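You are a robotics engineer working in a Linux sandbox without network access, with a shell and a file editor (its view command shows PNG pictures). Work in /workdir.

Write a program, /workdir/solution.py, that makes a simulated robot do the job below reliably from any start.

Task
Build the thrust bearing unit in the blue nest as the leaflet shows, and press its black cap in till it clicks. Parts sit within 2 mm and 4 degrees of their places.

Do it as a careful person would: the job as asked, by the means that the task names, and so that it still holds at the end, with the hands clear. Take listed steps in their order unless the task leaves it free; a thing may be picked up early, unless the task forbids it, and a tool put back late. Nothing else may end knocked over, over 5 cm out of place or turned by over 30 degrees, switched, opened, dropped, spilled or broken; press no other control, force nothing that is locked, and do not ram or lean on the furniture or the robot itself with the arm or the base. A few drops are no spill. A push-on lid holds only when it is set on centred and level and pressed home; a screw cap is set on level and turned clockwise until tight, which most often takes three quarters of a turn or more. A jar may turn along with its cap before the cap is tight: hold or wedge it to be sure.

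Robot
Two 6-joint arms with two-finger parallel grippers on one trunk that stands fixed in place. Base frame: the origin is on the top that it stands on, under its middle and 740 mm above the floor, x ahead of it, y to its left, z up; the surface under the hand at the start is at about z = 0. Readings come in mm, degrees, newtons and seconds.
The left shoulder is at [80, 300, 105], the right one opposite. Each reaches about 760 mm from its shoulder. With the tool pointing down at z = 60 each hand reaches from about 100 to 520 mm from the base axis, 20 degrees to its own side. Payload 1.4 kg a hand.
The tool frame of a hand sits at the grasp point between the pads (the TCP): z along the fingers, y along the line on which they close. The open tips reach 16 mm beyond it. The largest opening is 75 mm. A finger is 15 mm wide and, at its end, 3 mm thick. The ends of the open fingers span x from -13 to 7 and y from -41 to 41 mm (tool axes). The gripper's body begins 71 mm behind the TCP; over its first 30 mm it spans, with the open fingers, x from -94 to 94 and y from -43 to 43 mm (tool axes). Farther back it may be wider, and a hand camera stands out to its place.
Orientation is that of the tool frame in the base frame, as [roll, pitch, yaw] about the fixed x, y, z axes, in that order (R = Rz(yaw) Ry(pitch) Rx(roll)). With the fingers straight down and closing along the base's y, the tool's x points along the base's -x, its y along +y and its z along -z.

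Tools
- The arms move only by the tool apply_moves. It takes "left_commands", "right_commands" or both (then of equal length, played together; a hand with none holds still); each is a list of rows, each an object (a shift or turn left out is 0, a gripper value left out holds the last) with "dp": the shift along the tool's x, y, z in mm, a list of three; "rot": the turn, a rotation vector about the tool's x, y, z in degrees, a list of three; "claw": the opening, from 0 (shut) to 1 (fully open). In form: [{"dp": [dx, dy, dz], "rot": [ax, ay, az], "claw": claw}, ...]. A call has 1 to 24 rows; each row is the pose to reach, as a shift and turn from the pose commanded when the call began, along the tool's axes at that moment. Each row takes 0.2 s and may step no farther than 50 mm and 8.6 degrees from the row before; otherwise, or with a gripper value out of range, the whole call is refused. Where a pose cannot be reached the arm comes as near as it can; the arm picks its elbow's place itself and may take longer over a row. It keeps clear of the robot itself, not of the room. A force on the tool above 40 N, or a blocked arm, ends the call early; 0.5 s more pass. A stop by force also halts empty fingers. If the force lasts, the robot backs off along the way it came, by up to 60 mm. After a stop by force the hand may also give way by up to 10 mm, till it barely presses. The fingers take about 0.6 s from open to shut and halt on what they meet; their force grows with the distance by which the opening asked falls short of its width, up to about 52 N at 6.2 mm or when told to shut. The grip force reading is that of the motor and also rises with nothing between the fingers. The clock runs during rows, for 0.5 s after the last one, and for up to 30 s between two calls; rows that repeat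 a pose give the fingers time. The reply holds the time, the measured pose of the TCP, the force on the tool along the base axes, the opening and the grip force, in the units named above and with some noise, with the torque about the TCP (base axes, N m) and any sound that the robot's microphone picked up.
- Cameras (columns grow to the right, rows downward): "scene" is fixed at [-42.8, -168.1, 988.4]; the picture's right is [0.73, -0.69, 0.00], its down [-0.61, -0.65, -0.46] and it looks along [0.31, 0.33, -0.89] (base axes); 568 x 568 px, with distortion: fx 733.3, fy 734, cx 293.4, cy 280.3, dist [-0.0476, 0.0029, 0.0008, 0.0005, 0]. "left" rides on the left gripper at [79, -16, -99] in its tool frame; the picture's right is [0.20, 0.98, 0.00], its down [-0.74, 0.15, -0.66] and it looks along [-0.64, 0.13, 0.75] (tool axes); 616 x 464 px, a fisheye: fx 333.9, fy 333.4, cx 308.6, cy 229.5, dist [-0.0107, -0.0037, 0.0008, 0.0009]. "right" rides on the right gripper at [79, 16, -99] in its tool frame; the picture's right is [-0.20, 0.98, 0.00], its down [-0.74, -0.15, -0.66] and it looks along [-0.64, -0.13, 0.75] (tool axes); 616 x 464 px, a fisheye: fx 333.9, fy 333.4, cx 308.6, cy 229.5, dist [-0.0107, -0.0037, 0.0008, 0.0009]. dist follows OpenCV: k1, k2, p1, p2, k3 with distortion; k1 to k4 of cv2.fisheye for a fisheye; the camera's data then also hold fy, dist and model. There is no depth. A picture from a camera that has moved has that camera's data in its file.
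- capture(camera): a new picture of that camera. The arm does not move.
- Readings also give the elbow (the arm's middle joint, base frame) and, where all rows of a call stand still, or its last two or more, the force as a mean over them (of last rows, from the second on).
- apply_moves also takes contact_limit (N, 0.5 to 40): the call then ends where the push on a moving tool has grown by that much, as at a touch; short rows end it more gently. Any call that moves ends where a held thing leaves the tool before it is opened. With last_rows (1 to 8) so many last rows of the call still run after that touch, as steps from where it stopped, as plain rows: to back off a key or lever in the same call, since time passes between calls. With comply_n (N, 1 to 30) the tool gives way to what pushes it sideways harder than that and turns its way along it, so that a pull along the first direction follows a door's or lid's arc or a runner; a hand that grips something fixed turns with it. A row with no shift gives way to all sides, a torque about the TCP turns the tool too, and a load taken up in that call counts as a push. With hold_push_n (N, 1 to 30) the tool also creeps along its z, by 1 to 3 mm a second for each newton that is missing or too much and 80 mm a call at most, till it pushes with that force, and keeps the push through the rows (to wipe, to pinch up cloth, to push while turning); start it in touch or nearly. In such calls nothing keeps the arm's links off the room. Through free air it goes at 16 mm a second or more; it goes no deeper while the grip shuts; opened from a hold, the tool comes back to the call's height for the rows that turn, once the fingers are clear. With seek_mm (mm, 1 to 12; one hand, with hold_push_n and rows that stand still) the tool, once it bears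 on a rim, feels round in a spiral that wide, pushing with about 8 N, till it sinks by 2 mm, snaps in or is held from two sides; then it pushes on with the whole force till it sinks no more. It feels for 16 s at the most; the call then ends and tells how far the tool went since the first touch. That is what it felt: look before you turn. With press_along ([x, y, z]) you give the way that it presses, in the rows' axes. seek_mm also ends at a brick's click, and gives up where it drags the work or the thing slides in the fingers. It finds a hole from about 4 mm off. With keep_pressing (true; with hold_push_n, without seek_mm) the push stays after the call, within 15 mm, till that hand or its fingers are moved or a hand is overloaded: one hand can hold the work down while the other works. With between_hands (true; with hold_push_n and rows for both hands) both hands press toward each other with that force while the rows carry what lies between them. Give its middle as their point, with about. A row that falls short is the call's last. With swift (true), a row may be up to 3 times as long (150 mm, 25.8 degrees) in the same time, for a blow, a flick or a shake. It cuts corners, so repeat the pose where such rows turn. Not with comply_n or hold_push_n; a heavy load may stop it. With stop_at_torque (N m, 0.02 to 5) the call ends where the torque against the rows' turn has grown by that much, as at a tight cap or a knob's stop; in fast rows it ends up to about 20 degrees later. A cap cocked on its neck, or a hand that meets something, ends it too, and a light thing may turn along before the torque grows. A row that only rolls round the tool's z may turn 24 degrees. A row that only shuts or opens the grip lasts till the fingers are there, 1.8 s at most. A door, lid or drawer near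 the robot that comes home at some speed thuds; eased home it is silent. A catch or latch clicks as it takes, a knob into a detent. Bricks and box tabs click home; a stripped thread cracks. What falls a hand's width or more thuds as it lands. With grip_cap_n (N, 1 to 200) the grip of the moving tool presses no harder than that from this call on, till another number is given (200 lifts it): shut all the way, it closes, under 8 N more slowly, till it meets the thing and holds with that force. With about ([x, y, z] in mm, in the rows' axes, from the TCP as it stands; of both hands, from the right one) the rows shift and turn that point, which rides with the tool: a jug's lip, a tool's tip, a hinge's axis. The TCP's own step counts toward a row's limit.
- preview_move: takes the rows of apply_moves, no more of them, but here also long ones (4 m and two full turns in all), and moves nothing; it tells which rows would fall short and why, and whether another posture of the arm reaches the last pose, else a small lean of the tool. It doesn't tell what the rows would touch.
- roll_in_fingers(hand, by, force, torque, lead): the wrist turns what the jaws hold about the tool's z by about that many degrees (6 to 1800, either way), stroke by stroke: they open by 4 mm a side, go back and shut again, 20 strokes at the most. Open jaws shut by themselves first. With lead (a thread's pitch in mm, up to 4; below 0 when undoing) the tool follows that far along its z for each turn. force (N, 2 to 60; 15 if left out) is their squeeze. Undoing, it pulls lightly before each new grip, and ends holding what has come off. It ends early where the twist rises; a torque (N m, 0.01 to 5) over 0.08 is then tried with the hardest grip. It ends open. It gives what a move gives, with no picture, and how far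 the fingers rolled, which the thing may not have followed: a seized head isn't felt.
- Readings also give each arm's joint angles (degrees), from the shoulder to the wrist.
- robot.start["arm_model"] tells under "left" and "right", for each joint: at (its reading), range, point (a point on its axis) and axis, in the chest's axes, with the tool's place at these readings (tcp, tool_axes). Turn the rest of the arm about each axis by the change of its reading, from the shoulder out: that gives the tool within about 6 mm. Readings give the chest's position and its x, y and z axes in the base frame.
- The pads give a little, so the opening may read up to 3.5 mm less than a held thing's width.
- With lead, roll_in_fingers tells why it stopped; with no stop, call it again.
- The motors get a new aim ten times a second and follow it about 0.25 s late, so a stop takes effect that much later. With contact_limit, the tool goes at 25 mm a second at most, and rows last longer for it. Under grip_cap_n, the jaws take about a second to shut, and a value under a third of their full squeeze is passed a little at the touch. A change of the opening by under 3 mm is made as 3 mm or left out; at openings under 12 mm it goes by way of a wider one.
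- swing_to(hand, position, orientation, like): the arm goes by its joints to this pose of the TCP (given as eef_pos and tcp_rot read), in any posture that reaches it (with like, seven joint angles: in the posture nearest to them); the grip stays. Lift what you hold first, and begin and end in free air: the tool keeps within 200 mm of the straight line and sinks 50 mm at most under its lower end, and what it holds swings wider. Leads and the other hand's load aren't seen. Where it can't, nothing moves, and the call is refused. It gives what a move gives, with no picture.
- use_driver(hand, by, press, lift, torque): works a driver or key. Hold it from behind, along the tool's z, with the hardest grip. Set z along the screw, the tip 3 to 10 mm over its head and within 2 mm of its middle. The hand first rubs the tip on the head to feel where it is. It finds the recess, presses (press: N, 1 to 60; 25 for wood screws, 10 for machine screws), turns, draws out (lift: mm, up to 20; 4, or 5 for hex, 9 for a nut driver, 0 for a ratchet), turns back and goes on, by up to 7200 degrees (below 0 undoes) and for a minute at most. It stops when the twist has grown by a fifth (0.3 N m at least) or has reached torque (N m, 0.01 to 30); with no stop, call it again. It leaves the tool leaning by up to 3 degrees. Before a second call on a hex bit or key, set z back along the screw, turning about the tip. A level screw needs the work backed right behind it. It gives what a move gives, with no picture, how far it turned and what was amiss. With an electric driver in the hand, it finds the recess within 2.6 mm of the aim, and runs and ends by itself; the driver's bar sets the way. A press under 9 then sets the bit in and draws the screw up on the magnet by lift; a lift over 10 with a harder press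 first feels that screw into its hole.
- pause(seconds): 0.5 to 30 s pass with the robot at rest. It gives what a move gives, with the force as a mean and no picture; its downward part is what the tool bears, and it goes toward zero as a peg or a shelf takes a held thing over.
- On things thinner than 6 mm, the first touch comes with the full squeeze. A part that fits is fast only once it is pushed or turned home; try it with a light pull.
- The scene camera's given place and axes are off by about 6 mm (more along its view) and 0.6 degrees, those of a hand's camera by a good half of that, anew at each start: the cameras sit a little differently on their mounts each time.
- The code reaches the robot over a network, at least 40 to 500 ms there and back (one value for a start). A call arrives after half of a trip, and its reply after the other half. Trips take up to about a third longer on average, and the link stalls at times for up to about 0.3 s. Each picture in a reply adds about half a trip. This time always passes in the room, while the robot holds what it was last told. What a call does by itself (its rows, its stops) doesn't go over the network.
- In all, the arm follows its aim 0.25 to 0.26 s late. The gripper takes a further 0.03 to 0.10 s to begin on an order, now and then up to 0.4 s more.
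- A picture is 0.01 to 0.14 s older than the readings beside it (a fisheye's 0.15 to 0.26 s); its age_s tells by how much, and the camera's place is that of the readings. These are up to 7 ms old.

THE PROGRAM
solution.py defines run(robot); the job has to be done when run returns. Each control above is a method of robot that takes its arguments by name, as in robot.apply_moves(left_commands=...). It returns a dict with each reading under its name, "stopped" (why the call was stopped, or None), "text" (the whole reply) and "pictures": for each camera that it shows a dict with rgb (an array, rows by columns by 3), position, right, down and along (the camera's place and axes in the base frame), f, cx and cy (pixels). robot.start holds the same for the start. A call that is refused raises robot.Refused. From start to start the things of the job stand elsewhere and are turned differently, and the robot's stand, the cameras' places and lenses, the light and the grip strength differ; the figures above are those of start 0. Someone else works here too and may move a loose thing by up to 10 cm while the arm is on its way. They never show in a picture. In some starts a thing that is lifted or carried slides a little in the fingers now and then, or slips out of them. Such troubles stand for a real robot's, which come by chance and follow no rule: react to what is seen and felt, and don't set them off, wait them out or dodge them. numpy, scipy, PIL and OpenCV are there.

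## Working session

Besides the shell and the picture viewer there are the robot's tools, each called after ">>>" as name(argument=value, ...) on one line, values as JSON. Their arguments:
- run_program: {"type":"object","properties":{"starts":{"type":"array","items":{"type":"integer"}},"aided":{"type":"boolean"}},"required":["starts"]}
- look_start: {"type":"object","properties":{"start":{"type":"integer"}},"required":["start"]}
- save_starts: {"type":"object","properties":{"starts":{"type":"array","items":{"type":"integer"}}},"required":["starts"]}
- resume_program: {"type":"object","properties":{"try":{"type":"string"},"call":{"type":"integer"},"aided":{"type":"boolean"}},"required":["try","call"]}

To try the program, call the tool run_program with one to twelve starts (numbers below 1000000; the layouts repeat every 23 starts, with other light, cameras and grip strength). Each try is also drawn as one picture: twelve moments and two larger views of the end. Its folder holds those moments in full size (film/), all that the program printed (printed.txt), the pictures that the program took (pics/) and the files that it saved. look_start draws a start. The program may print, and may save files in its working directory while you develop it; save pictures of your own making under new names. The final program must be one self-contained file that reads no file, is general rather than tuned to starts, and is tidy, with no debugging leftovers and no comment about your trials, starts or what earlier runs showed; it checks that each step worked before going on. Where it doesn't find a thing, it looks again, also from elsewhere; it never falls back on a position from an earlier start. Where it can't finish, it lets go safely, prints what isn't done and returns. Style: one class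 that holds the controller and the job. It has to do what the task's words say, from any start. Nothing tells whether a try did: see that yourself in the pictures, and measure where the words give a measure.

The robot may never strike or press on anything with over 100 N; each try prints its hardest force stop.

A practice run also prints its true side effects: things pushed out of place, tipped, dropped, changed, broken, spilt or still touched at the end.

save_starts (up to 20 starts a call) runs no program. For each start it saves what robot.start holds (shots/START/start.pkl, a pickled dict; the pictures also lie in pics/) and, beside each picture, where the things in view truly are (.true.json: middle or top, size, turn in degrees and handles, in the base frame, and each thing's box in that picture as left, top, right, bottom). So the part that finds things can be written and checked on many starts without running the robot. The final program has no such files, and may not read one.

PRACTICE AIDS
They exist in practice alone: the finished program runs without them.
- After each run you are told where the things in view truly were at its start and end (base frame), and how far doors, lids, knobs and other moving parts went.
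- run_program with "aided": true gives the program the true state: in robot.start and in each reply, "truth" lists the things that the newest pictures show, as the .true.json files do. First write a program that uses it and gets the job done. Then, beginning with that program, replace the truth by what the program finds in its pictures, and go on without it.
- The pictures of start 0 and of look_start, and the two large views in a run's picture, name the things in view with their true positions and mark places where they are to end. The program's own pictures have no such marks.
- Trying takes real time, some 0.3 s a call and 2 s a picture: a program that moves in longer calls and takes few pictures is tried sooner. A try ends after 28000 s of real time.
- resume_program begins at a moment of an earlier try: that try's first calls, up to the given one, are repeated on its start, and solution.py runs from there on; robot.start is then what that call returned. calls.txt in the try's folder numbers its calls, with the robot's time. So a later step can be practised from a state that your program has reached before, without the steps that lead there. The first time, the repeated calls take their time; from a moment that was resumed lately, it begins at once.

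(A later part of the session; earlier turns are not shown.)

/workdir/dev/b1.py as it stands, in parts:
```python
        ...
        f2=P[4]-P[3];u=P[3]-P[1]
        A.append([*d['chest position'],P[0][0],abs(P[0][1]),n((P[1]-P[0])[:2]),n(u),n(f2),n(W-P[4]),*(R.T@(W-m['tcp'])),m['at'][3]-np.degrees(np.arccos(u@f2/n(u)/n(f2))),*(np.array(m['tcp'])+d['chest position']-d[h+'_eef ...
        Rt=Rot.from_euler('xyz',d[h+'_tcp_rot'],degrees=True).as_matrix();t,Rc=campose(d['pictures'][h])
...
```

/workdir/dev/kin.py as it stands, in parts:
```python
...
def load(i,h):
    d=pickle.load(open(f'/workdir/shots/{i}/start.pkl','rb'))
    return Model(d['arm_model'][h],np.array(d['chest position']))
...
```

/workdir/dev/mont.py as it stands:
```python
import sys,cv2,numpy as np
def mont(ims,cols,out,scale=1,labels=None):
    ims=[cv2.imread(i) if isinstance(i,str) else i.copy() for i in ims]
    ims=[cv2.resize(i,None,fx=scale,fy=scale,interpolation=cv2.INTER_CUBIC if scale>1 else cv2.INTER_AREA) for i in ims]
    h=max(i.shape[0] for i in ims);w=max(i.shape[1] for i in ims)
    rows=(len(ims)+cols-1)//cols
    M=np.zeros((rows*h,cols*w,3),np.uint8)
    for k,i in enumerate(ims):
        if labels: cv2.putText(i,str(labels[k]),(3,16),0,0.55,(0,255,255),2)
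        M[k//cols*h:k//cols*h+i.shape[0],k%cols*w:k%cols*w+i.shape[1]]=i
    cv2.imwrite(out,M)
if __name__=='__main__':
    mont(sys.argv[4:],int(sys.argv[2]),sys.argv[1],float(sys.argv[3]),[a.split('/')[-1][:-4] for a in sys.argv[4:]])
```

```bash
mkdir -p /workdir/dev/src; cd /workdir/dev; cat > src/a_geo.py <<'E'
"""Builds the thrust bearing unit in the blue nest: cup, washer, roller cage, washer, cap.

Lengths are in mm, angles in degrees, poses are 4 x 4 matrices.
"""
from types import SimpleNamespace

import cv2
import numpy as np
from numpy.linalg import inv, norm
from scipy.spatial.transform import Rotation

HANDS = ("left", "right")
ORDER = ("cup", "washer", "cage", "washer", "cap")

# Things, from the middle of their foot: round edges as (radius, z), and the
# bodies that hide them as (inner radius, outer radius, lowest z, highest z).
EDGES = {
    "nest": [(31.0, 13.0), (30.6, 5.0)],
    "cup": [(29.6, 26.7), (25.7, 26.7), (25.4, 5.0), (29.7, 0.3)],
    "washer": [(24.7, 4.2), (15.4, 4.2), (24.7, 0.3)],
    "cage": [(24.4, 5.0), (15.2, 5.0), (24.4, 1.3)],
    "cap": [(28.3, 18.5), (28.3, 15.2), (16.0, 18.7), (16.0, 30.3), (13.7, 33.0), (14.3, 0.5)],
}
BODIES = {
    "nest": [(30.6, 48.0, 0, 13.0)],
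    "cup": [(25.4, 30.0, 0, 27.0), (-1, 30.0, 0, 5.0)],
    "washer": [(15.2, 25.0, 0, 4.5)],
    "cage": [(15.1, 24.5, 1.0, 5.0)],
    "cap": [(-1, 28.5, 15.0, 18.7), (-1, 16.0, 17.0, 30.3), (-1, 14.0, 0, 33.0)],
}
NEST_HALF, NEST_TOP, POCKET_FLOOR = (62.0, 48.0), 13.0, 5.0
PEG_SHOULDER = 22.0
SHEET_HALF, SHEET_LENGTH, SHEET_LEAN = 210.0, 300.0, 61.5

# One finger in the tool's axes, y from its pad: its outline as the camera sees it, and its bulk.
FINGER_LINE = np.array([(-19.4, 0.18, 0), (-10.6, 0, 9), (-4.4, 0.05, 16), (6, 0.16, 16),
                        (6, 2.9, 16), (5.8, 5.0, 5), (5.8, 6.75, -5)])
FINGER_BULK = np.vstack([FINGER_LINE, [(-70, 0, -55), (-70, 25, -55), (6, 0, -60), (6, 24, -45)]])


def frame(shift=(0, 0, 0), turn=(0, 0, 0)):
    """The pose made of a shift and a rotation vector."""
    pose = np.eye(4)
    pose[:3, :3] = cv2.Rodrigues(np.radians(np.asarray(turn, float)))[0]
    pose[:3, 3] = shift
    return pose


def turn_of(pose):
    return Rotation.from_matrix(pose[:3, :3]).as_rotvec(degrees=True)


def apply(pose, points):
    return np.asarray(points, float) @ pose[:3, :3].T + pose[:3, 3]


def ramp(value, zero, one):
    return np.clip((value - zero) / (one - zero), 0, 1)


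def circle(radius, z, count=72):
    angle = np.arange(count) * 2 * np.pi / count
    return np.c_[radius * np.cos(angle), radius * np.sin(angle), np.full(count, float(z))]


def lattice(*axes):
    return np.stack(np.meshgrid(*axes, indexing="ij"), -1).astype(float)


E
cat > src/b_vis.py <<'E'
def make_view(picture, camera=None):
    """A picture made ready for measuring; its colours are told relative to the green bench."""
    if camera is None:
        camera = frame(picture["position"])
        axes = np.transpose([picture["right"], picture["down"], picture["along"]])
        camera[:3, :3] = Rotation.from_matrix(axes).as_matrix()
    rgb = picture["rgb"].astype(np.float32)
    log = np.log(cv2.GaussianBlur(rgb, (0, 0), 0.8) + 8)
    tone = log @ np.float32([[1 / 3, 1, 0.5], [1 / 3, 0, -1], [1 / 3, -1, 0.5]])
    bench = (tone[..., 2] < -0.11) & (log.argmax(-1) == 1)
    tone -= np.median(tone[bench] if bench.any() else tone.reshape(-1, 3), 0)
    grey = rgb.mean(-1, keepdims=True)
    return SimpleNamespace(lens=picture, camera=camera, tone=tone,
                           vivid=cv2.GaussianBlur(2 * rgb - grey, (0, 0), 0.7),
                           clear=np.ones(rgb.shape[:2], np.float32))


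def project(view, points):
    """The pixels at which points of the base frame appear."""
    x, y, z = np.moveaxis(apply(inv(view.camera), points), -1, 0)
    lens, k = view.lens, view.lens["dist"]
    if lens["model"] == "fisheye":
        r = np.hypot(x, y) + 1e-9
        t = np.arctan2(r, z)
        scale = t * np.polyval([k[3], k[2], k[1], k[0], 1], np.minimum(t * t, 2)) / r
        u, v = x * scale, y * scale
    else:
        a, b = x / np.maximum(z, 50), y / np.maximum(z, 50)
        r = np.minimum(a * a + b * b, 0.6)
        scale = np.polyval([k[4], k[1], k[0], 1], r)
        u = a * scale + 2 * k[2] * a * b + k[3] * (r + 2 * a * a)
        v = b * scale + 2 * k[3] * a * b + k[2] * (r + 2 * b * b)
    return np.stack([lens["f"] * u + lens["cx"], lens["fy"] * v + lens["cy"]], -1)


def sample(image, pixels):
    return cv2.remap(image, pixels.astype(np.float32), None, cv2.INTER_LINEAR)


def cover(view, points, margin=0):
    """The mask of the picture's part that the hull of these points covers."""
    mask = np.zeros_like(view.clear)
    hull = cv2.convexHull(np.rint(project(view, points)).astype(np.int32).reshape(-1, 2))
    cv2.fillConvexPoly(mask, hull, 1.0)
    if margin:
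        cv2.polylines(mask, [hull], True, float(margin > 0), 2 * abs(margin))
    return mask


def without(view, *masks):
    """The view with these parts of it left out."""
    return SimpleNamespace(**{**vars(view), "clear": view.clear * (1 - np.max(masks, 0))})


def bulk(kind, pose):
    return apply(pose, np.vstack([circle(r, z, 36) for _, r, *ends in BODIES[kind] for z in ends]))


def colours(tone):
    """How well each pixel's colour suits each kind of thing, from 0 to 1."""
    light, warm, pale = np.moveaxis(tone, -1, 0)
    grey = ramp(pale, 0.06, 0.12) * ramp(abs(warm), 0.4, 0.25)
    return {"nest": ramp(warm, -0.2, -0.35) * ramp(pale, 0.03, 0.1),
            "cup": ramp(warm, 0.3, 0.5) * ramp(pale, 0.12, 0.04),
            "cage": ramp(warm, 0.1, 0.3) * ramp(pale, 0.03, 0.1),
            "washer": grey * ramp(warm, 0.3, 0.15),
            "cap": grey * ramp(light, -0.1, -0.35),
            "paper": grey * ramp(light, -0.25, 0.05),
            "bench": ramp(pale, 0.12, 0.06) * ramp(abs(warm), 0.3, 0.15)}


def band(inner, outer, cell):
    """A kernel that takes the mean over a ring, and the direction of each of its cells."""
    steps = np.arange(-int(outer / cell) - 1, int(outer / cell) + 2) * cell
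    x, y = np.moveaxis(lattice(steps, steps), -1, 0)
    weight = ramp(abs(np.hypot(x, y) - (inner + outer) / 2) - (outer - inner) / 2, cell / 2, -cell / 2)
    return weight / weight.sum(), np.arctan2(y, x)


def spot(view, kind, foot, centre, half):
    """Places of a level patch that look like the thing by colour and outline: (score, position), best first."""
    cell = 1.5
    steps = np.arange(-half - 90, half + 90, cell)
    hole, radius, _, top = BODIES[kind][0]
    points = lattice(centre[0] + steps, centre[1] + steps, [foot + top])[:, :, 0]
    pixels = project(view, points)
    tone, clear = sample(view.tone, pixels), cv2.erode(sample(view.clear, pixels), None)
    colour = colours(tone)[kind]

    def mean(layer, inner, outer):
        kernel = band(inner, outer, cell)[0]
        return cv2.filter2D(layer * clear, -1, kernel) / np.maximum(cv2.filter2D(clear, -1, kernel), 0.7)

    smooth = cv2.GaussianBlur(tone * np.float32([1, 0.7, 1.5]), (0, 0), 0.8)
    gx, gy = np.gradient(smooth, axis=(0, 1))
    power = (gx * gx + gy * gy).sum(-1) + 0.04 ** 2
    along, across = clear * (gx * gx - gy * gy).sum(-1) / power, clear * (2 * gx * gy).sum(-1) / power

    def roundness(r):
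        kernel, angle = band(r - 1, r + 1, cell)
        return cv2.filter2D(along, -1, kernel * np.cos(2 * angle)) + cv2.filter2D(across, -1, kernel * np.sin(2 * angle))

    if kind == "nest":
        score = (mean(colour, 32, 46) - 1.5 * mean(colour, 80, 90)).clip(0) * (0.6 + 0.4 * roundness(hole))
    elif kind in ("cup", "cap"):
        score = (mean(colour, -2, radius - 3) - 0.7 * mean(colour, 38, 44)).clip(0) * (0.25 + roundness(radius))
    else:
        score = np.sqrt(mean(colour, hole + 2, radius - 2).clip(0)) * (roundness(radius) + roundness(hole)) / 2
    peaks = (score == cv2.dilate(score, np.ones((21, 21)))) & (score > 0.2)
    return sorted(zip(score[peaks], points[peaks] - (0, 0, top)), key=lambda peak: -peak[0])


def along_sides(corners, spacing):
    """Points along a chain of straight edges, and the edges' directions there."""
    points, ways = [], []
    for a, b in zip(corners, corners[1:]):
        shares = np.linspace(0, 1, int(norm(b - a) / spacing) + 3)[1:-1]
        points += [a + share * (b - a) for share in shares]
        ways += [(b - a) / norm(b - a)] * len(shares)
    return np.array(points), np.array(ways)


def outline(kind, eye):
    """Points and directions of the edges of a thing that show from eye, all in its own axes."""
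    if kind == "fingers":
        points, ways = along_sides(FINGER_LINE + (0, 37.5, 0), 1.3)
        return np.vstack([points, points * (1, -1, 1)]), np.vstack([ways, ways * (1, -1, 1)])
    points = np.vstack([circle(r, z, int(3 * r)) for r, z in EDGES[kind]])
    ways = np.cross((0, 0, 1), points) / norm(points[:, :2], axis=1, keepdims=True)
    rays = (eye - points) / norm(eye - points, axis=1, keepdims=True)
    probes = points[:, None] + rays[:, None] * np.arange(1.5, 70, 0.7)[:, None]
    r, z = norm(probes[..., :2], axis=-1), probes[..., 2]
    shows = np.ones(len(points), bool)
    for inner, outer, low, high in BODIES[kind]:
        shows &= ~((r > inner + 0.3) & (r < outer - 0.4) & (z > low + 0.3) & (z < high - 0.3)).any(1)
    points, ways = points[shows], ways[shows]
    if kind == "nest":
        corners = np.array([(1, 1, 0), (-1, 1, 0), (-1, -1, 0), (1, -1, 0), (1, 1, 0)]) * (*NEST_HALF, 0)
        foot, way = along_sides(corners, 4)
        near = np.cross(eye - foot, way)[:, 2] > 0
        points, ways = np.vstack([points, foot + (0, 0, NEST_TOP), foot[near]]), np.vstack([ways, way, way[near]])
    return points, ways


def nearest_edges(view, pixels, normals, reach):
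    """For every half pixel along each normal: where the nearest edge lies, and how plain it is."""
    steps = np.arange(-reach - 1.5, reach + 1.6, 0.5)
    lines = pixels[:, None] + steps[:, None] * normals[:, None]
    sideways = (normals[:, ::-1] * (1, -1))[:, None]
    profile = np.mean([sample(view.vivid, lines + k * sideways) for k in (-2, -1, 0, 1, 2)], 0)
    slope = norm(profile[:, 4:] - profile[:, :-4], axis=-1)
    before, here, after, steps = slope[:, :-2], slope[:, 1:-1], slope[:, 2:], steps[3:-3]
    faint = 2 + 0.03 * profile[:, 3:-3].mean(-1)
    plain = ramp(here, faint, 3 * faint) * (here >= before) * (here > after)
    places = steps + 0.25 * np.clip((before - after) / np.minimum(before - 2 * here + after, -1e-6), -1, 1)
    cost = abs(steps[:, None] - steps).astype(np.float32) + np.where(plain > 0, 2 - 2 * plain, 99)[:, None]
    nearest = cost.argmin(-1)
    return np.take_along_axis(places, nearest, 1), np.take_along_axis(plain, nearest, 1)


def fit(view, kind, guess, spread, reach=14):
    """Lays a thing's edges on those of the picture.

    spread is the doubt in the guess along and about its own axes. Gives the pose and
    the share of the visible edges that the picture bears out.
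    """
    rng = np.random.default_rng(0)
    prior = np.diag(1 / np.square(spread, dtype=float))
    change, support = np.zeros(6), 0.0

    def posed(x):
        return guess @ frame(x[:3], x[3:])

    for reach, tries in ((reach, 150), (5, 30), (3, 1)):
        points, ways = outline(kind, (inv(posed(change)) @ view.camera)[:3, 3])
        pixels = project(view, apply(posed(change), points))
        shows = sample(view.clear, pixels[None])[0] > 0.99
        if shows.sum() < 20:
            return guess, 0.0
        points, ways, pixels = points[shows], ways[shows], pixels[shows]
        normals = (project(view, apply(posed(change), points + 0.1 * ways)) - pixels)[:, ::-1] * (1, -1)
        normals /= norm(normals, axis=1, keepdims=True)
        slopes = np.transpose([((project(view, apply(posed(change + step), points)) - pixels) * normals).sum(1) / 0.01
                               for step in 0.01 * np.eye(6)])
        places, plain = nearest_edges(view, pixels, normals, reach)
        count, rows = len(points), np.arange(len(points))
        scatter = inv(prior + slopes.T @ slopes / (count * (reach / 3.5) ** 2))
        moves = rng.multivariate_normal(np.zeros(6), scatter, tries, method="cholesky")
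        moves[0] = 0
        for width in np.geomspace(reach / 4, 0.6, 8):
            shifts = moves @ slopes.T
            cells = np.rint(2 * (shifts.clip(-reach, reach) + reach)).astype(int)
            misses = places[rows, cells] - shifts
            weights = plain[rows, cells] / (1 + (misses / width) ** 2) ** 2 * 150 / count
            pull = (weights * misses) @ slopes - (change + moves) @ prior
            moves += np.linalg.solve((slopes.T * weights[:, None]) @ slopes + prior, pull[..., None])[..., 0]
        supports = (plain[rows, cells] * np.exp(-0.5 * (misses / 0.8) ** 2)).mean(1)
        best = np.argmax(supports - 0.004 * ((change + moves) ** 2 @ prior).sum(1))
        change, support = change + moves[best], supports[best]
    return posed(change), support


def sheet_points(across, up):
    """Points of the leaflet's sheet; its axes are x backward and y along its foot."""
    lean = np.radians(SHEET_LEAN)
    return lattice(up, across).reshape(-1, 2) @ [[np.cos(lean), 0, np.sin(lean)], [0, 1, 0]]


def find_leaflet(view):
    """The leaflet's pose: where a leaning sheet has most paper inside its border and least outside."""
    tint = colours(view.tone)
    paper = cv2.GaussianBlur((tint["paper"] - 0.4) * view.clear, (0, 0), 2)
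    bench = cv2.GaussianBlur(tint["bench"] * view.clear, (0, 0), 2)
    across, up = np.linspace(10 - SHEET_HALF, SHEET_HALF - 10, 10), np.linspace(10, SHEET_LENGTH - 10, 6)
    layers = [(paper - bench, sheet_points(across, up)),
              (bench - paper, sheet_points(across, [0]) - (12, 0, 0)),
              (-paper, sheet_points([-SHEET_HALF - 12, SHEET_HALF + 12], up))]
    rng = np.random.default_rng(0)
    tries = rng.uniform((0, -800, -120), (1000, 800, 120), (30000, 3))
    for scatter in (30, 20, 12, 8, 5, 3, 0):
        score = 0
        for layer, points in layers:
            flat = (tries[:, :1] + 1j * tries[:, 1:2]
                    + np.exp(1j * np.radians(tries[:, 2:])) * (points[:, 0] + 1j * points[:, 1]))
            placed = np.stack([flat.real, flat.imag, np.broadcast_to(points[:, 2], flat.shape)], -1)
            score = score + sample(layer, project(view, placed)).sum(1)
        best = tries[np.argsort(-score)[:100]]
        tries = np.repeat(best, 30, 0) + rng.normal(size=(3000, 3)) * scatter * (1, 1, 0.3)
    return frame((*best[0, :2], 0), (0, 0, best[0, 2]))


def shadow(view, balls):
    """The mask of what balls (x, y, z, radius) hide."""
    mask = np.zeros_like(view.clear)
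    sizes = view.lens["f"] * balls[:, 3] / norm(balls[:, :3] - view.camera[:3, 3], axis=1)
    for pixel, size in zip(project(view, balls[:, :3]), sizes):
        cv2.circle(mask, (int(pixel[0]), int(pixel[1])), int(size), 1.0, -1)
    return mask


E
cat > src/c_arm.py <<'E'
ARM_FOOT = {"left": np.array([60.0, 300.0, 105.0]), "right": np.array([60.0, -300.0, 105.0])}
SHOULDER_OUT, UPPER_ARM, FOREARM, WRIST_LINK, ELBOW_BEND = 20.0, 264.0, 252.2, 74.0, 13.76
WRIST_TO_TCP = np.array([44.0, 0, 166.3])
JOINT_RANGE = np.array([(-140, 140), (-88, 118), (2, 175), (-88, 88), (-88, 88), (-118, 118)])


def links(hand, joints):
    """The poses of shoulder, elbow, wrist, hand and tool."""
    swing, shoulder, elbow, pitch, side, roll = joints
    chain = [frame(ARM_FOOT[hand], (0, 0, swing)) @ frame((SHOULDER_OUT, 0, 0), (0, shoulder, 0))]
    chain.append(chain[-1] @ frame((0, 0, UPPER_ARM), (0, elbow - ELBOW_BEND, 0)))
    chain.append(chain[-1] @ frame((0, 0, FOREARM), (0, pitch + ELBOW_BEND, 0)))
    chain.append(chain[-1] @ frame((0, 0, WRIST_LINK), (side, 0, 0)) @ frame(turn=(0, 0, roll)))
    return chain + [chain[-1] @ frame(WRIST_TO_TCP)]


def joints_for(hand, tool):
    """The joint angles of a tool pose; out of reach, the elbow comes out straight."""
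    x, y, z = apply(tool, -WRIST_TO_TCP) - ARM_FOOT[hand]
    swing = np.arctan2(y, x)
    axes = frame(turn=(0, 0, -np.degrees(swing)))[:3, :3] @ tool[:3, :3]
    pitch, side, roll = Rotation.from_matrix(axes).as_euler("YXZ")
    pitch %= 2 * np.pi
    out, up = np.hypot(x, y) - SHOULDER_OUT - WRIST_LINK * np.sin(pitch), z - WRIST_LINK * np.cos(pitch)
    bend = np.arccos(np.clip((out ** 2 + up ** 2 - UPPER_ARM ** 2 - FOREARM ** 2) / (2 * UPPER_ARM * FOREARM), -1, 1))
    shoulder = np.arctan2(out, up) - np.arctan2(FOREARM * np.sin(bend), UPPER_ARM + FOREARM * np.cos(bend))
    joints = np.degrees([swing, shoulder, bend, pitch - shoulder - bend, side, roll])
    return joints + (0, 0, ELBOW_BEND, -ELBOW_BEND, 0, 0)


def string(a, b, radius, count):
    return np.c_[np.linspace(a, b, count), np.full(count, radius)]


MAST = np.vstack([[(0, 0, 0, 55)], string((0, 0, 30), (-20, 0, 400), 30, 12)])
HAND_BALLS = np.array([(-5, 25, -5, 20), (-5, -25, -5, 20), (-20, 30, -40, 32), (-20, -30, -40, 32),
                       (-25, 25, -80, 36), (-25, -25, -80, 36), (-65, 25, -75, 36), (-65, -25, -75, 36),
                       (-44, 0, -125, 42), (-44, 0, -170, 42), (-88, 0, -170, 38), (25, 0, -110, 30), (75, 0, -112, 36)])


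def arm_balls(hand, joints):
    """Balls (x, y, z, radius) that fill an arm."""
    shoulder, elbow, wrist, _, tool = links(hand, joints)
    knee = apply(elbow, (-45, 0, 65))
    return np.vstack([string(ARM_FOOT[hand] - (0, 0, 85), shoulder[:3, 3], 48, 3),
                      string(shoulder[:3, 3], elbow[:3, 3], 42, 8), string(elbow[:3, 3], knee, 48, 3),
                      string(knee, wrist[:3, 3], 40, 7), np.c_[apply(tool, HAND_BALLS[:, :3]), HAND_BALLS[:, 3]]])


def pose_of(reading, hand):
    turn = Rotation.from_euler("xyz", reading[hand + "_tcp_rot"], degrees=True)
    return frame(reading[hand + "_eef_pos"], turn.as_rotvec(degrees=True))


E
cat > mk.sh <<'E'
cd /workdir/dev; cat src/*.py > prog.py
E
sh mk.sh
cat > b3.py <<'E'
from prog import *
import pickle,glob,sys,time,json
from mont import mont
np.set_printoptions(precision=2,suppress=True,linewidth=200)
def truth(s):
    T={}
    for c in ['scene','left','right']:
        for t in json.load(open(f'/workdir/shots/{s}/pics/000_{c}.true.json'))['things']: T[(t['name'],tuple(t['centre']))]=t
    return list(T.values())
S=sorted(int(f.split('/')[-1]) for f in glob.glob('../shots/*'))
def sview(s):
    d=pickle.load(open(f'../shots/{s}/start.pkl','rb'))
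    v=make_view(d['pictures']['scene'])
    for h in HANDS: assert abs(links(h,joints_for(h,pose_of(d,h)))[-1]-pose_of(d,h)).max()<1e-6
    return d,without(v,*[shadow(v,arm_balls(h,joints_for(h,pose_of(d,h)))) for h in HANDS],shadow(v,MAST))
if __name__=='__main__':
  ims=[]
  for s in S:
    d,v=sview(s);t=time.time()
    Lf=find_leaflet(v);t=time.time()-t
    th=[t for t in truth(s) if t['name']=='leaflet'][0]
    Lt=frame(th['centre'][:2]+[0],(0,0,th['yaw']+90))@frame((-95,0,0))
    e=inv(Lt)@Lf;print(s,e[:2,3],turn_of(e)[2].round(1),round(t,2),end=' | ')
    if s<23:
        im=(v.lens['rgb'][...,::-1]*(1-(1-v.clear[...,None])*[.5,.5,0])).astype(np.uint8).copy()
        cv2.polylines(im,[project(v,apply(Lf,sheet_points([-210,210],[0,300])))[[0,1,3,2]].astype(np.int32)],True,(0,255,255),2);ims.append(im)
  mont(ims,6,'v.png',.58,list(range(23)))
E
python3 b3.py
```

```text
0 [13.9  -0.03] -1.8 0.31 | 1 [10.47  5.69] 1.0 0.18 | 2 [-12.6   17.62] 0.5 0.17 | 3 [ 1.42 -9.33] -2.0 0.17 | 4 [16.74 32.31] 1.7 0.18 | 5 [ 9.25 -0.74] -0.9 0.18 | 6 [-16.76  12.5 ] -5.2 0.17 | 7 [ 0.96 -9.45] -1.5 0.17 | 8 [ 4.43 -0.72] 0.9 0.2 | 9 [11.6   1.64] -0.9 0.17 | 10 [ 1.42 10.87] -1.2 0.17 | 11 [-21.2 -21.9] 13.3 0.27 | 12 [0.19 2.88] -0.5 0.16 | 13 [-1.74  5.64] -0.3 0.16 | 14 [-1.54 -3.97] -0.7 0.16 | 15 [-2.54 -0.68] 0.3 0.16 | 16 [13.5   8.48] -0.4 0.16 | 17 [-8.23 -5.78] -1.2 0.16 | 18 [ 6.32 -8.33] -0.1 0.17 | 19 [-10.65  19.24] 1.1 0.16 | 20 [4.81 6.41] -0.4 0.16 | 21 [ 7.81 12.1 ] -0.0 0.3 | 22 [-1.56 -2.14] -0.4 0.18 | 23 [6.99 2.78] -0.2 0.18 | 24 [-8.23  2.17] -1.0 0.16 | 25 [ 4.65 -5.69] -0.5 0.16 | 26 [-5.36 13.37] -2.3 0.17 | 27 [ 8.28 21.7 ] 1.0 0.17 | 28 [  2.77 -19.49] -0.8 0.17 | 29 [11.61 -2.71] 0.0 0.18 | 30 [3.97 0.34] -0.0 0.17 | 31 [-0.99 11.85] 0.9 0.2 | 32 [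 6.56 21.17] 1.0 0.18 | 33 [1.01 7.1 ] -0.1 0.18 | 34 [-2.82  0.28] -1.3 0.17 | 35 [ 1.2  -4.71] -0.1 0.18 | 36 [4.28 2.13] 0.5 0.17 | 37 [6.9  3.88] -0.9 0.17 | 38 [  0.61 -16.  ] 1.1 0.18 | 39 [2.33 4.26] -0.9 0.18 | 40 [-1.03  0.57] -0.0 0.17 | 41 [8.59 1.35] -0.3 0.17 | 42 [3.24 5.45] -0.4 0.32 | 43 [-5.57 12.99] 0.3 0.18 | 44 [-1.93  9.09] -1.1 0.17 | 45 [19.99 -1.88] 0.1 0.17 | 46 [ 5.63 -8.08] -0.0 0.18 | 47 [-3.82 -7.22] 0.4 0.17 | 48 [3.68 1.68] 0.7 0.17 | 49 [-3.22  1.  ] -1.3 0.17 | 50 [ 2.78 -8.77] -0.7 0.17 | 51 [22.53  4.09] -0.8 0.17 | 52 [ 3.4  12.49] -1.5 0.17 | 53 [2.98 5.01] -0.1 0.26 | 54 [2.96 5.73] -0.8 0.18 | 55 [ 9.15 -2.93] 0.1 0.17 | 56 [-7.63 -0.12] -0.8 0.17 | 57 [-13.69  11.25] -1.8 0.18 | 58 [16.07 15.9 ] -0.8 0.2 | 59 [-13.69  -0.68] 0.1 0.19 | 63 [12.73 15.79] -0.4 0.19 | 64 [-3.44 -2.45] -0.5 0.2 | 65 [-5.44 -3.05] -0.0 0.19 | 70 [ 2.1  -0.16] -0.3 0.22 | 71 [12.34  4.25] -0.9 0.18 | 72 [6.19 1.17] -0.4 0.17 | 73 [ -4.73 -21.22] -0.7 0.16 | 74 [23.02  4.38] -1.4 0.17 | 78 [11.3  24.48] -0.1 0.19 | 80 [-35.08 -25.63] -0.5 0.19 | 86 [4.83 6.24] -1.4 0.18 | 87 [16.71  5.88] -1.0 0.19 | 88 [-0.4  -9.03] -0.1 0.18 | 93 [0.43 4.05] 0.9 0.18 | 94 [1.52 4.38] -0.2 0.18 | 96 [-12.48   0.75] 1.1 0.18 | 97 [9.31 8.42] -1.1 0.18 | 101 [ 9.   16.38] -0.6 0.18 | 103 [161.77 121.81] -115.7 0.2 | 110 [-4.39 -5.84] -0.8 0.18 | 
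```

View /workdir/dev/v.png

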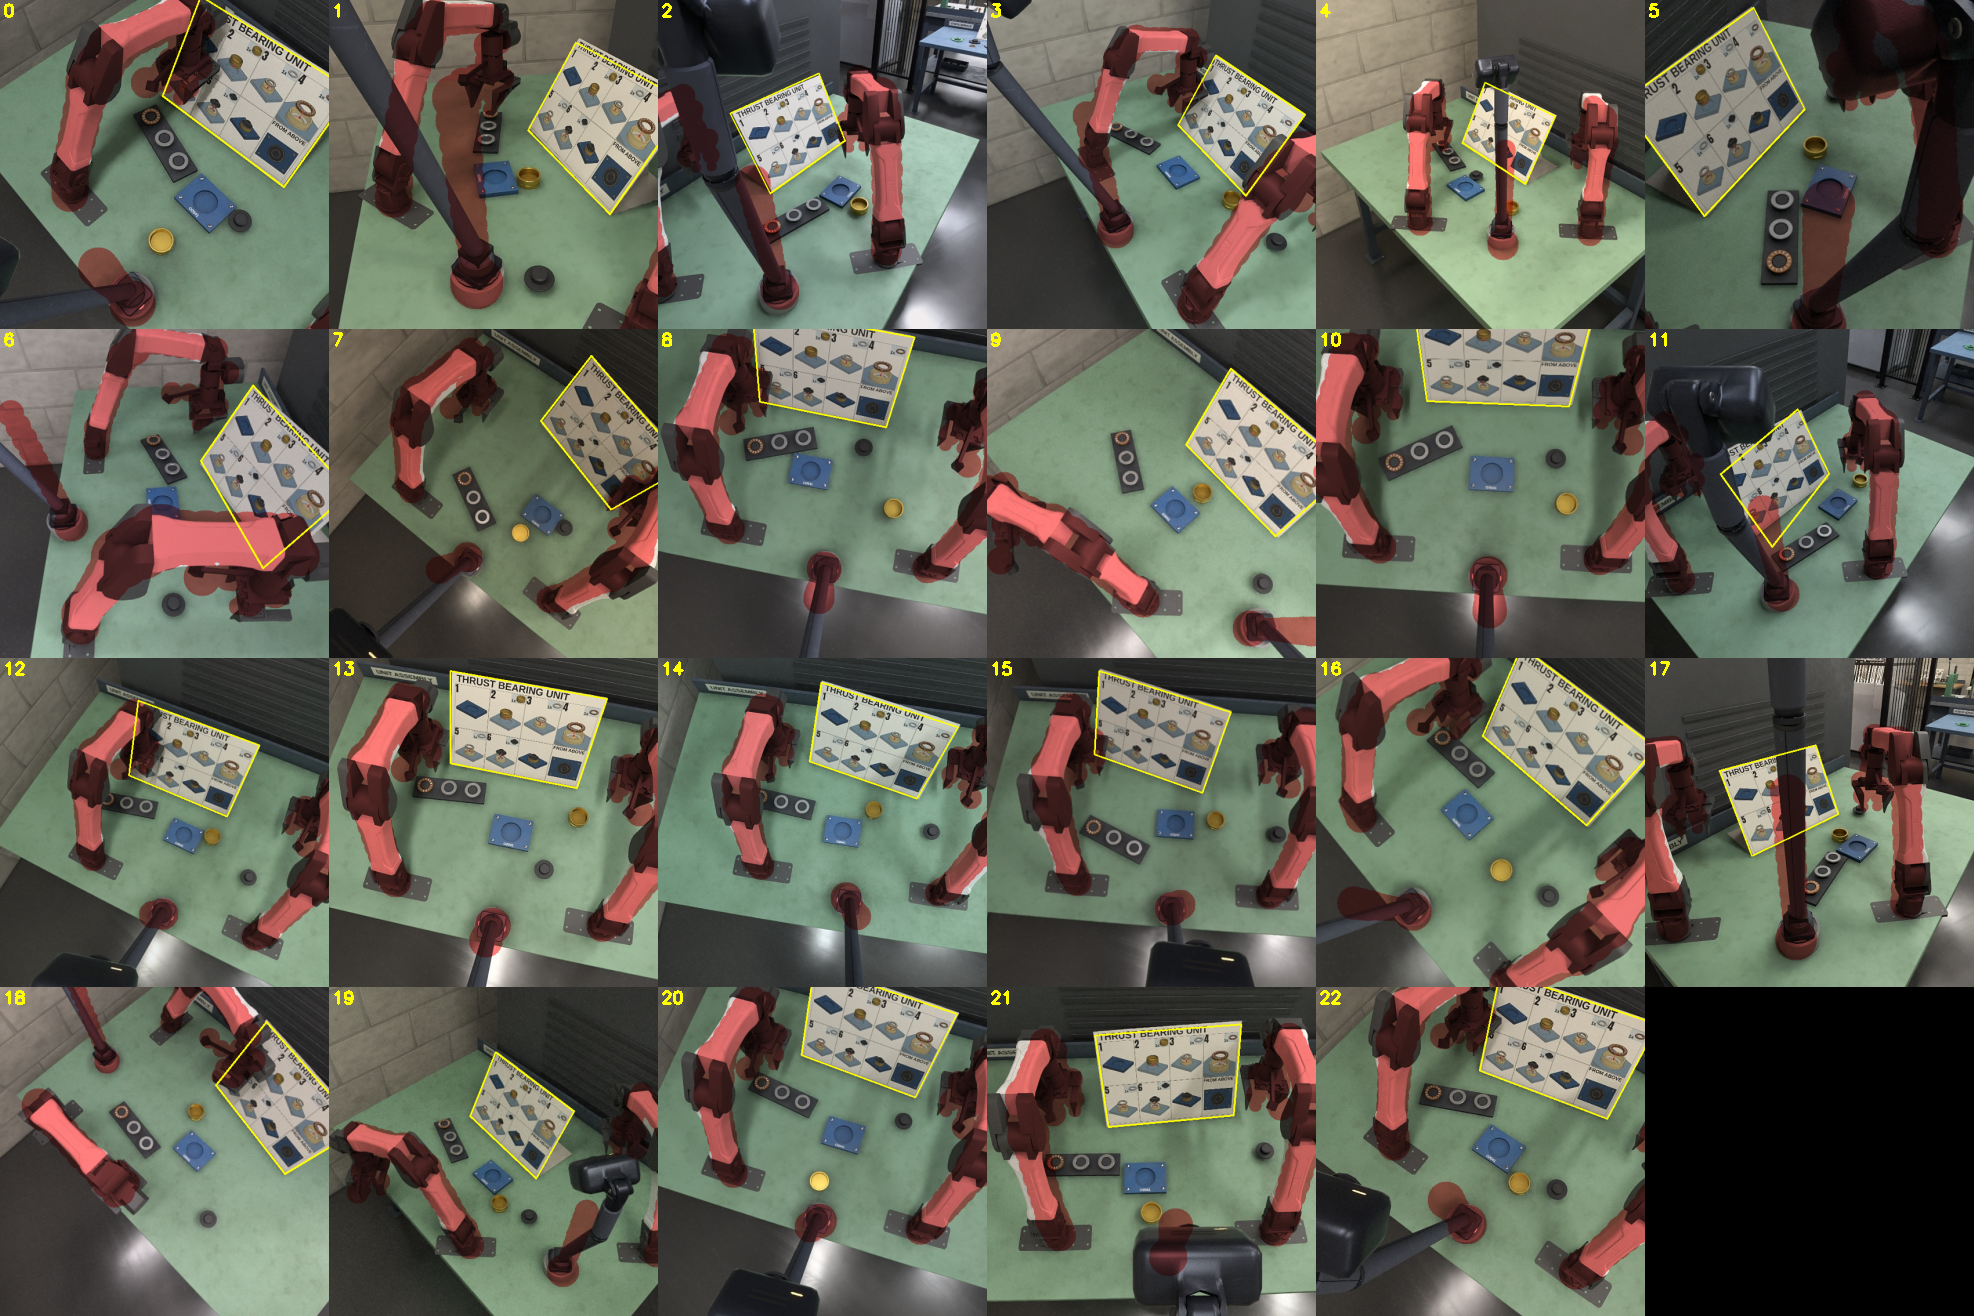

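```bash
cd /workdir/dev; cat > b4.py <<'E'
from b3 import *
for s,pts in [(0,[(225,503),(100,525),(0,540)]),(1,[(250,430),(170,310),(90,190),(45,100),(15,10)]),(19,[(437,470),(480,410),(500,370),(490,325)]),(22,[(145,497)]),(16,[(0,505)])]:
    d,v=sview(s);p=v.lens
    for u in pts:
        r=v.camera[:3,:3]@[(u[0]-p['cx'])/p['f'],(u[1]-p['cy'])/p['fy'],1];c=v.camera[:3,3];print(s,c-r*c[1]/r[1])
E
python3 b4.py
```

```text
0 [  7.88   0.   118.04]
0 [-89.35   0.   397.8 ]
0 [-129.05    0.    519.94]
1 [-2.02  0.   99.74]
1 [-83.47   0.   309.95]
1 [-129.79    0.    429.49]
1 [-144.97    0.    487.57]
1 [-149.42    0.    531.79]
19 [-92.77   0.   302.88]
19 [-133.42    0.    548.48]
19 [-136.69    0.    632.55]
19 [-79.46   0.   625.6 ]
22 [-156.52    0.    335.07]
16 [-126.1     0.    332.87]
```

```bash
cd /workdir/dev; python3 - <<'E'
import re
s=open('src/c_arm.py').read()
s=s.replace("MAST = np.vstack([[(0, 0, 0, 55)], string((0, 0, 30), (-20, 0, 400), 30, 12)])","MAST = np.vstack([[(0, 0, 0, 55), (0, 0, 45, 40)], string((0, 0, 90), (-135, 0, 460), 30, 14)])")
s+='''def hand_view(picture, tool, mount, opening):
    """A hand camera's view, less what the gripper hides."""
    view = make_view(picture, tool @ mount)
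    finger = FINGER_BULK + (0, opening / 2, 0)
    palm = lattice([-85, 6], [-62, 0, 62], [-60, -120]).reshape(-1, 3)
    return without(view, *[cover(view, apply(tool, part), 3) for part in (finger, finger * (1, -1, 1), palm)])


'''
open('src/c_arm.py','w').write(s)
s=open('src/b_vis.py').read()
s=s.replace('''def make_view(picture, camera=None):
    """A picture made ready for measuring; its colours are told relative to the green bench."""
    if camera is None:
        camera = frame(picture["position"])
        axes = np.transpose([picture["right"], picture["down"], picture["along"]])
        camera[:3, :3] = Rotation.from_matrix(axes).as_matrix()
''','''def camera_of(picture):
    axes = Rotation.from_matrix(np.transpose([picture["right"], picture["down"], picture["along"]]))
    return frame(picture["position"], axes.as_rotvec(degrees=True))


def make_view(picture, camera):
    """A picture made ready for measuring; its colours are told relative to the green bench."""
''')
a=s.index('def find_leaflet');b=s.index('def shadow')
s=s[:a]+'''def find_leaflet(views):
    """The leaflet's pose: where a leaning sheet has most paper inside its border and least outside."""
    across, up = np.linspace(10 - SHEET_HALF, SHEET_HALF - 10, 10), np.linspace(10, SHEET_LENGTH - 10, 6)
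    layers = []
    for view in views:
        tint = colours(view.tone)
        paper = cv2.GaussianBlur((tint["paper"] - 0.3 - tint["bench"]) * view.clear, (0, 0), 2)
        layers += [(view, paper, sheet_points(across, up)),
                   (view, -paper.clip(-0.3), sheet_points(across, [0]) - (12, 0, 0)),
                   (view, -paper.clip(-0.1), sheet_points([-SHEET_HALF - 12, SHEET_HALF + 12], up))]
    rng = np.random.default_rng(0)
    tries = rng.uniform((0, -800, -120), (1000, 800, 120), (30000, 3))
    for scatter in (30, 20, 12, 8, 5, 3, 0):
        score = 0
        for view, layer, points in layers:
            flat = (tries[:, :1] + 1j * tries[:, 1:2]
                    + np.exp(1j * np.radians(tries[:, 2:])) * (points[:, 0] + 1j * points[:, 1]))
            placed = np.stack([flat.real, flat.imag, np.broadcast_to(points[:, 2], flat.shape)], -1)
            score = score + sample(layer, project(view, placed)).sum(1)
        best = tries[np.argsort(-score)[:100]]
        tries = np.repeat(best, 30, 0) + rng.normal(size=(3000, 3)) * scatter * (1, 1, 0.3)
    return frame((*best[0, :2], 0), (0, 0, best[0, 2]))


'''+s[b:]
open('src/b_vis.py','w').write(s)
E
sh mk.sh
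cat > b5.py <<'E'
from b3 import *
NAME={'cup':'cup','washer':'washer','cage':'cage','cap':'cap'}
st={}
for s in S:
    d,v=sview(s)
    hv=[hand_view(d['pictures'][h],pose_of(d,h),inv(pose_of(d,h))@camera_of(d['pictures'][h]),75) for h in HANDS]
    Lf=find_leaflet([v]+hv);T=truth(s)
    th=[t for t in T if t['name']=='leaflet'][0]
    Lt=frame(th['centre'][:2]+[0],(0,0,th['yaw']+90))@frame((-95,0,0))
    e=inv(Lt)@Lf
    if abs(e[0,3])>20 or abs(e[1,3])>30 or abs(turn_of(e)[2])>4: print('leaf',s,e[:2,3],turn_of(e)[2].round(1))
    v=without(v,cover(v,apply(Lf,sheet_points([-210,210],[15,300]))))
    for k in EDGES:
        c=spot(v,k,22 if k in('washer','cage') else 0,(350,0),500)
        tr=[np.array(t['centre'][:2]) for t in T if k in t['name']]
        if k=='nest': st.setdefault(k,[[],[]])[0].append((round(float(c[0][0]),2) if c else 0,s));st[k][1].append((round(float(c[1][0]),2) if len(c)>1 else 0,s));continue
        for t in tr: st.setdefault(k,[[],[]])[0].append((round(float(max([a for a,p in c if norm(p[:2]-t)<35]+[0])),2),s))
        st[k][1].append(max([(round(float(a),2),s,*map(int,p[:2])) for a,p in c if all(norm(p[:2]-t)>35 for t in tr)]+[(0,s)]))
for k in st: print(k,'true',sorted(st[k][0])[:30],np.median([a[0] for a in st[k][0]]),'\n  false',sorted(st[k][1])[::-1][:16])
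E
time python3 b5.py
```

```text
Traceback (most recent call last):
  File "/workdir/dev/b5.py", line 5, in <module>
    d,v=sview(s)
        ~~~~~^^^
  File "/workdir/dev/b3.py", line 13, in sview
    v=make_view(d['pictures']['scene'])
TypeError: make_view() missing 1 required positional argument: 'camera'

real	0m0.292s
user	0m0.455s
sys	0m0.036s
```

```bash
cd /workdir/dev; sed -i "s/v=make_view(d\['pictures'\]\['scene'\])/v=make_view(d['pictures']['scene'],camera_of(d['pictures']['scene']))/" b3.py; time python3 b5.py
```

```text
leaf 1 [17.92 32.37] -1.8
leaf 4 [16.85 31.42] 0.2
leaf 5 [  61.84 -128.99] 18.7
leaf 6 [-13.63  14.57] -4.6
leaf 8 [  85.97 -107.72] 50.3
leaf 9 [27.71 14.18] -6.7
leaf 10 [136.87 -39.99] 44.6
leaf 11 [-15.18 -21.22] 12.8
leaf 18 [108.2   -0.06] -176.9
leaf 20 [157.55  48.65] -126.6
leaf 24 [249.51 101.73] 165.0
leaf 27 [16.07 33.29] 0.7
leaf 28 [  57.43 -119.01] 18.9
leaf 29 [149.39  56.84] -136.4
leaf 32 [28.81 61.4 ] -6.2
leaf 33 [114.52 -46.88] 49.7
leaf 36 [159.98  68.12] -130.6
leaf 41 [251.    -5.43] 169.1
leaf 43 [157.35  57.69] -125.2
leaf 45 [ 133.5  -121.04] 35.1
leaf 47 [58.2  83.58] -21.0
leaf 51 [ 31.53 -39.93] 18.1
leaf 54 [161.97  -7.54] -124.2
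leaf 55 [28.03  5.15] -6.7
leaf 63 [21.78 12.86] 0.2
leaf 70 [-124.75 1009.05] 148.6
leaf 73 [-320.56  836.93] -178.2
leaf 74 [ 30.53 -33.21] 17.4
leaf 78 [46.9  37.33] -11.0
leaf 80 [-21.23 -16.54] -0.7
leaf 87 [715.97 -78.86] -111.3
leaf 88 [-696.82  282.33] -4.3
leaf 93 [58.07 82.84] -21.6
leaf 96 [43.96 83.09] -7.1
leaf 97 [ 27.46 -31.28] 18.5
leaf 101 [38.38 31.45] -10.3
leaf 103 [ 336.36 -124.23] -163.5
nest true [(0.54, 74), (0.6, 6), (0.61, 48), (0.63, 27), (0.66, 71), (0.67, 70), (0.69, 103), (0.75, 14), (0.75, 34), (0.76, 30), (0.76, 93), (0.77, 1), (0.77, 7), (0.77, 10), (0.77, 53), (0.77, 55), (0.77, 58), (0.77, 80), (0.78, 5), (0.78, 12), (0.78, 18), (0.78, 28), (0.78, 35), (0.78, 46), (0.78, 51), (0.78, 54), (0.78, 87), (0.79, 20), (0.79, 29), (0.79, 41)] 0.8 
  false [(0.6, 47), (0.58, 28), (0.56, 45), (0.5, 54), (0.49, 97), (0.48, 18), (0.47, 41), (0.47, 20), (0.46, 70), (0.46, 43), (0.46, 29), (0.45, 87), (0.45, 5), (0.43, 8), (0.42, 36), (0.42, 33)]
cup true [(0.0, 6), (0.0, 40), (0.0, 48), (0.0, 57), (0.0, 71), (0.0, 80), (0.0, 96), (0.21, 94), (0.23, 4), (0.24, 52), (0.32, 70), (0.46, 74), (0.58, 26), (0.67, 34), (0.68, 25), (0.73, 3), (0.73, 27), (0.74, 103), (0.83, 11), (0.86, 88), (0.87, 1), (0.87, 17), (0.87, 32), (0.88, 28), (0.89, 97), (0.9, 2), (0.92, 50), (0.93, 24), (0.94, 5), (0.97, 47)] 1.1 
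  false [(0.8, 80, 441, -369), (0.7, 17, 375, -180), (0.69, 28, 366, -164), (0.46, 40, 412, -213), (0.35, 41, 511, 427), (0.32, 54, 703, 188), (0.29, 18, 529, 406), (0.26, 20, 717, 77), (0.25, 70, 729, 67), (0.25, 43, 699, 89), (0.25, 36, 666, 110), (0.25, 29, 679, 122), (0.24, 73, 853, 1), (0.22, 24, 850, 103), (0, 110), (0, 103)]
washer true [(0.0, 49), (0.0, 80), (0.0, 80), (0.0, 93), (0.29, 72), (0.38, 27), (0.6, 27), (0.61, 4), (0.66, 40), (0.68, 40), (0.79, 50), (0.8, 88), (0.8, 88), (0.81, 26), (0.82, 3), (0.82, 4), (0.84, 3), (0.85, 26), (0.87, 1), (0.87, 1), (0.87, 25), (0.87, 32), (0.87, 32), (0.88, 2), (0.88, 57), (0.88, 96), (0.89, 2), (0.89, 25), (0.89, 50), (0.9, 6)] 0.95 
  false [(0.65, 13, 183, -111), (0.63, 59, 171, -120), (0.61, 93, 64, -90), (0.61, 16, 289, -218), (0.61, 12, 231, -212), (0.6, 39, 280, -218), (0.6, 33, 328, -171), (0.6, 3, 345, -279), (0.59, 94, 519, -465), (0.59, 58, 246, -201), (0.59, 43, 525, -135), (0.59, 24, 58, -96), (0.59, 10, 330, -170), (0.59, 6, 276, -266), (0.58, 70, 60, -90), (0.58, 54, 519, -47)]
cage true [(0.0, 4), (0.0, 24), (0.0, 27), (0.0, 47), (0.0, 50), (0.0, 58), (0.0, 70), (0.0, 72), (0.0, 80), (0.0, 93), (0.0, 96), (0.0, 103), (0.28, 14), (0.32, 73), (0.34, 1), (0.42, 2), (0.44, 12), (0.48, 21), (0.53, 17), (0.54, 49), (0.59, 40), (0.6, 26), (0.6, 39), (0.62, 3), (0.65, 88), (0.75, 32), (0.77, 19), (0.77, 44), (0.81, 6), (0.83, 11)] 0.875 
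  false [(0.53, 54, 694, -62), (0.52, 70, 607, -135), (0.49, 20, 699, -168), (0.46, 43, 681, -153), (0.44, 87, 834, 362), (0.44, 47, 598, -141), (0.43, 73, 592, -125), (0.42, 33, 690, -159), (0.42, 18, 774, 362), (0.41, 88, 745, 10), (0.41, 80, 123, -77), (0.4, 29, 768, -105), (0.4, 10, 697, -189), (0.38, 36, 669, -140), (0.34, 24, 621, -87), (0.31, 41, 519, 434)]
cap true [(0.0, 2), (0.0, 5), (0.0, 11), (0.0, 27), (0.0, 34), (0.0, 51), (0.0, 57), (0.0, 80), (0.0, 86), (0.0, 97), (0.0, 103), (0.32, 63), (0.37, 17), (0.5, 25), (0.6, 28), (0.76, 74), (0.87, 94), (0.95, 40), (0.96, 32), (0.96, 110), (0.98, 4), (1.01, 38), (1.01, 44), (1.01, 71), (1.02, 21), (1.03, 15), (1.03, 30), (1.05, 87), (1.06, 73), (1.07, 88)] 1.11 
  false [(0.82, 80, 619, -369), (0.64, 45, 564, -95), (0.59, 29, 609, -129), (0.58, 54, 525, -45), (0.58, 41, 732, 217), (0.57, 43, 559, -270), (0.56, 87, 757, 215), (0.56, 47, 396, -96), (0.56, 18, 742, 211), (0.55, 93, 394, -101), (0.55, 78, 241, -477), (0.55, 20, 535, -144), (0.55, 10, 546, -170), (0.54, 74, 679, -228), (0.54, 58, 577, -290), (0.54, 36, 528, -122)]
real	2m9.266s
user	2m0.533s
sys	0m12.868s
```

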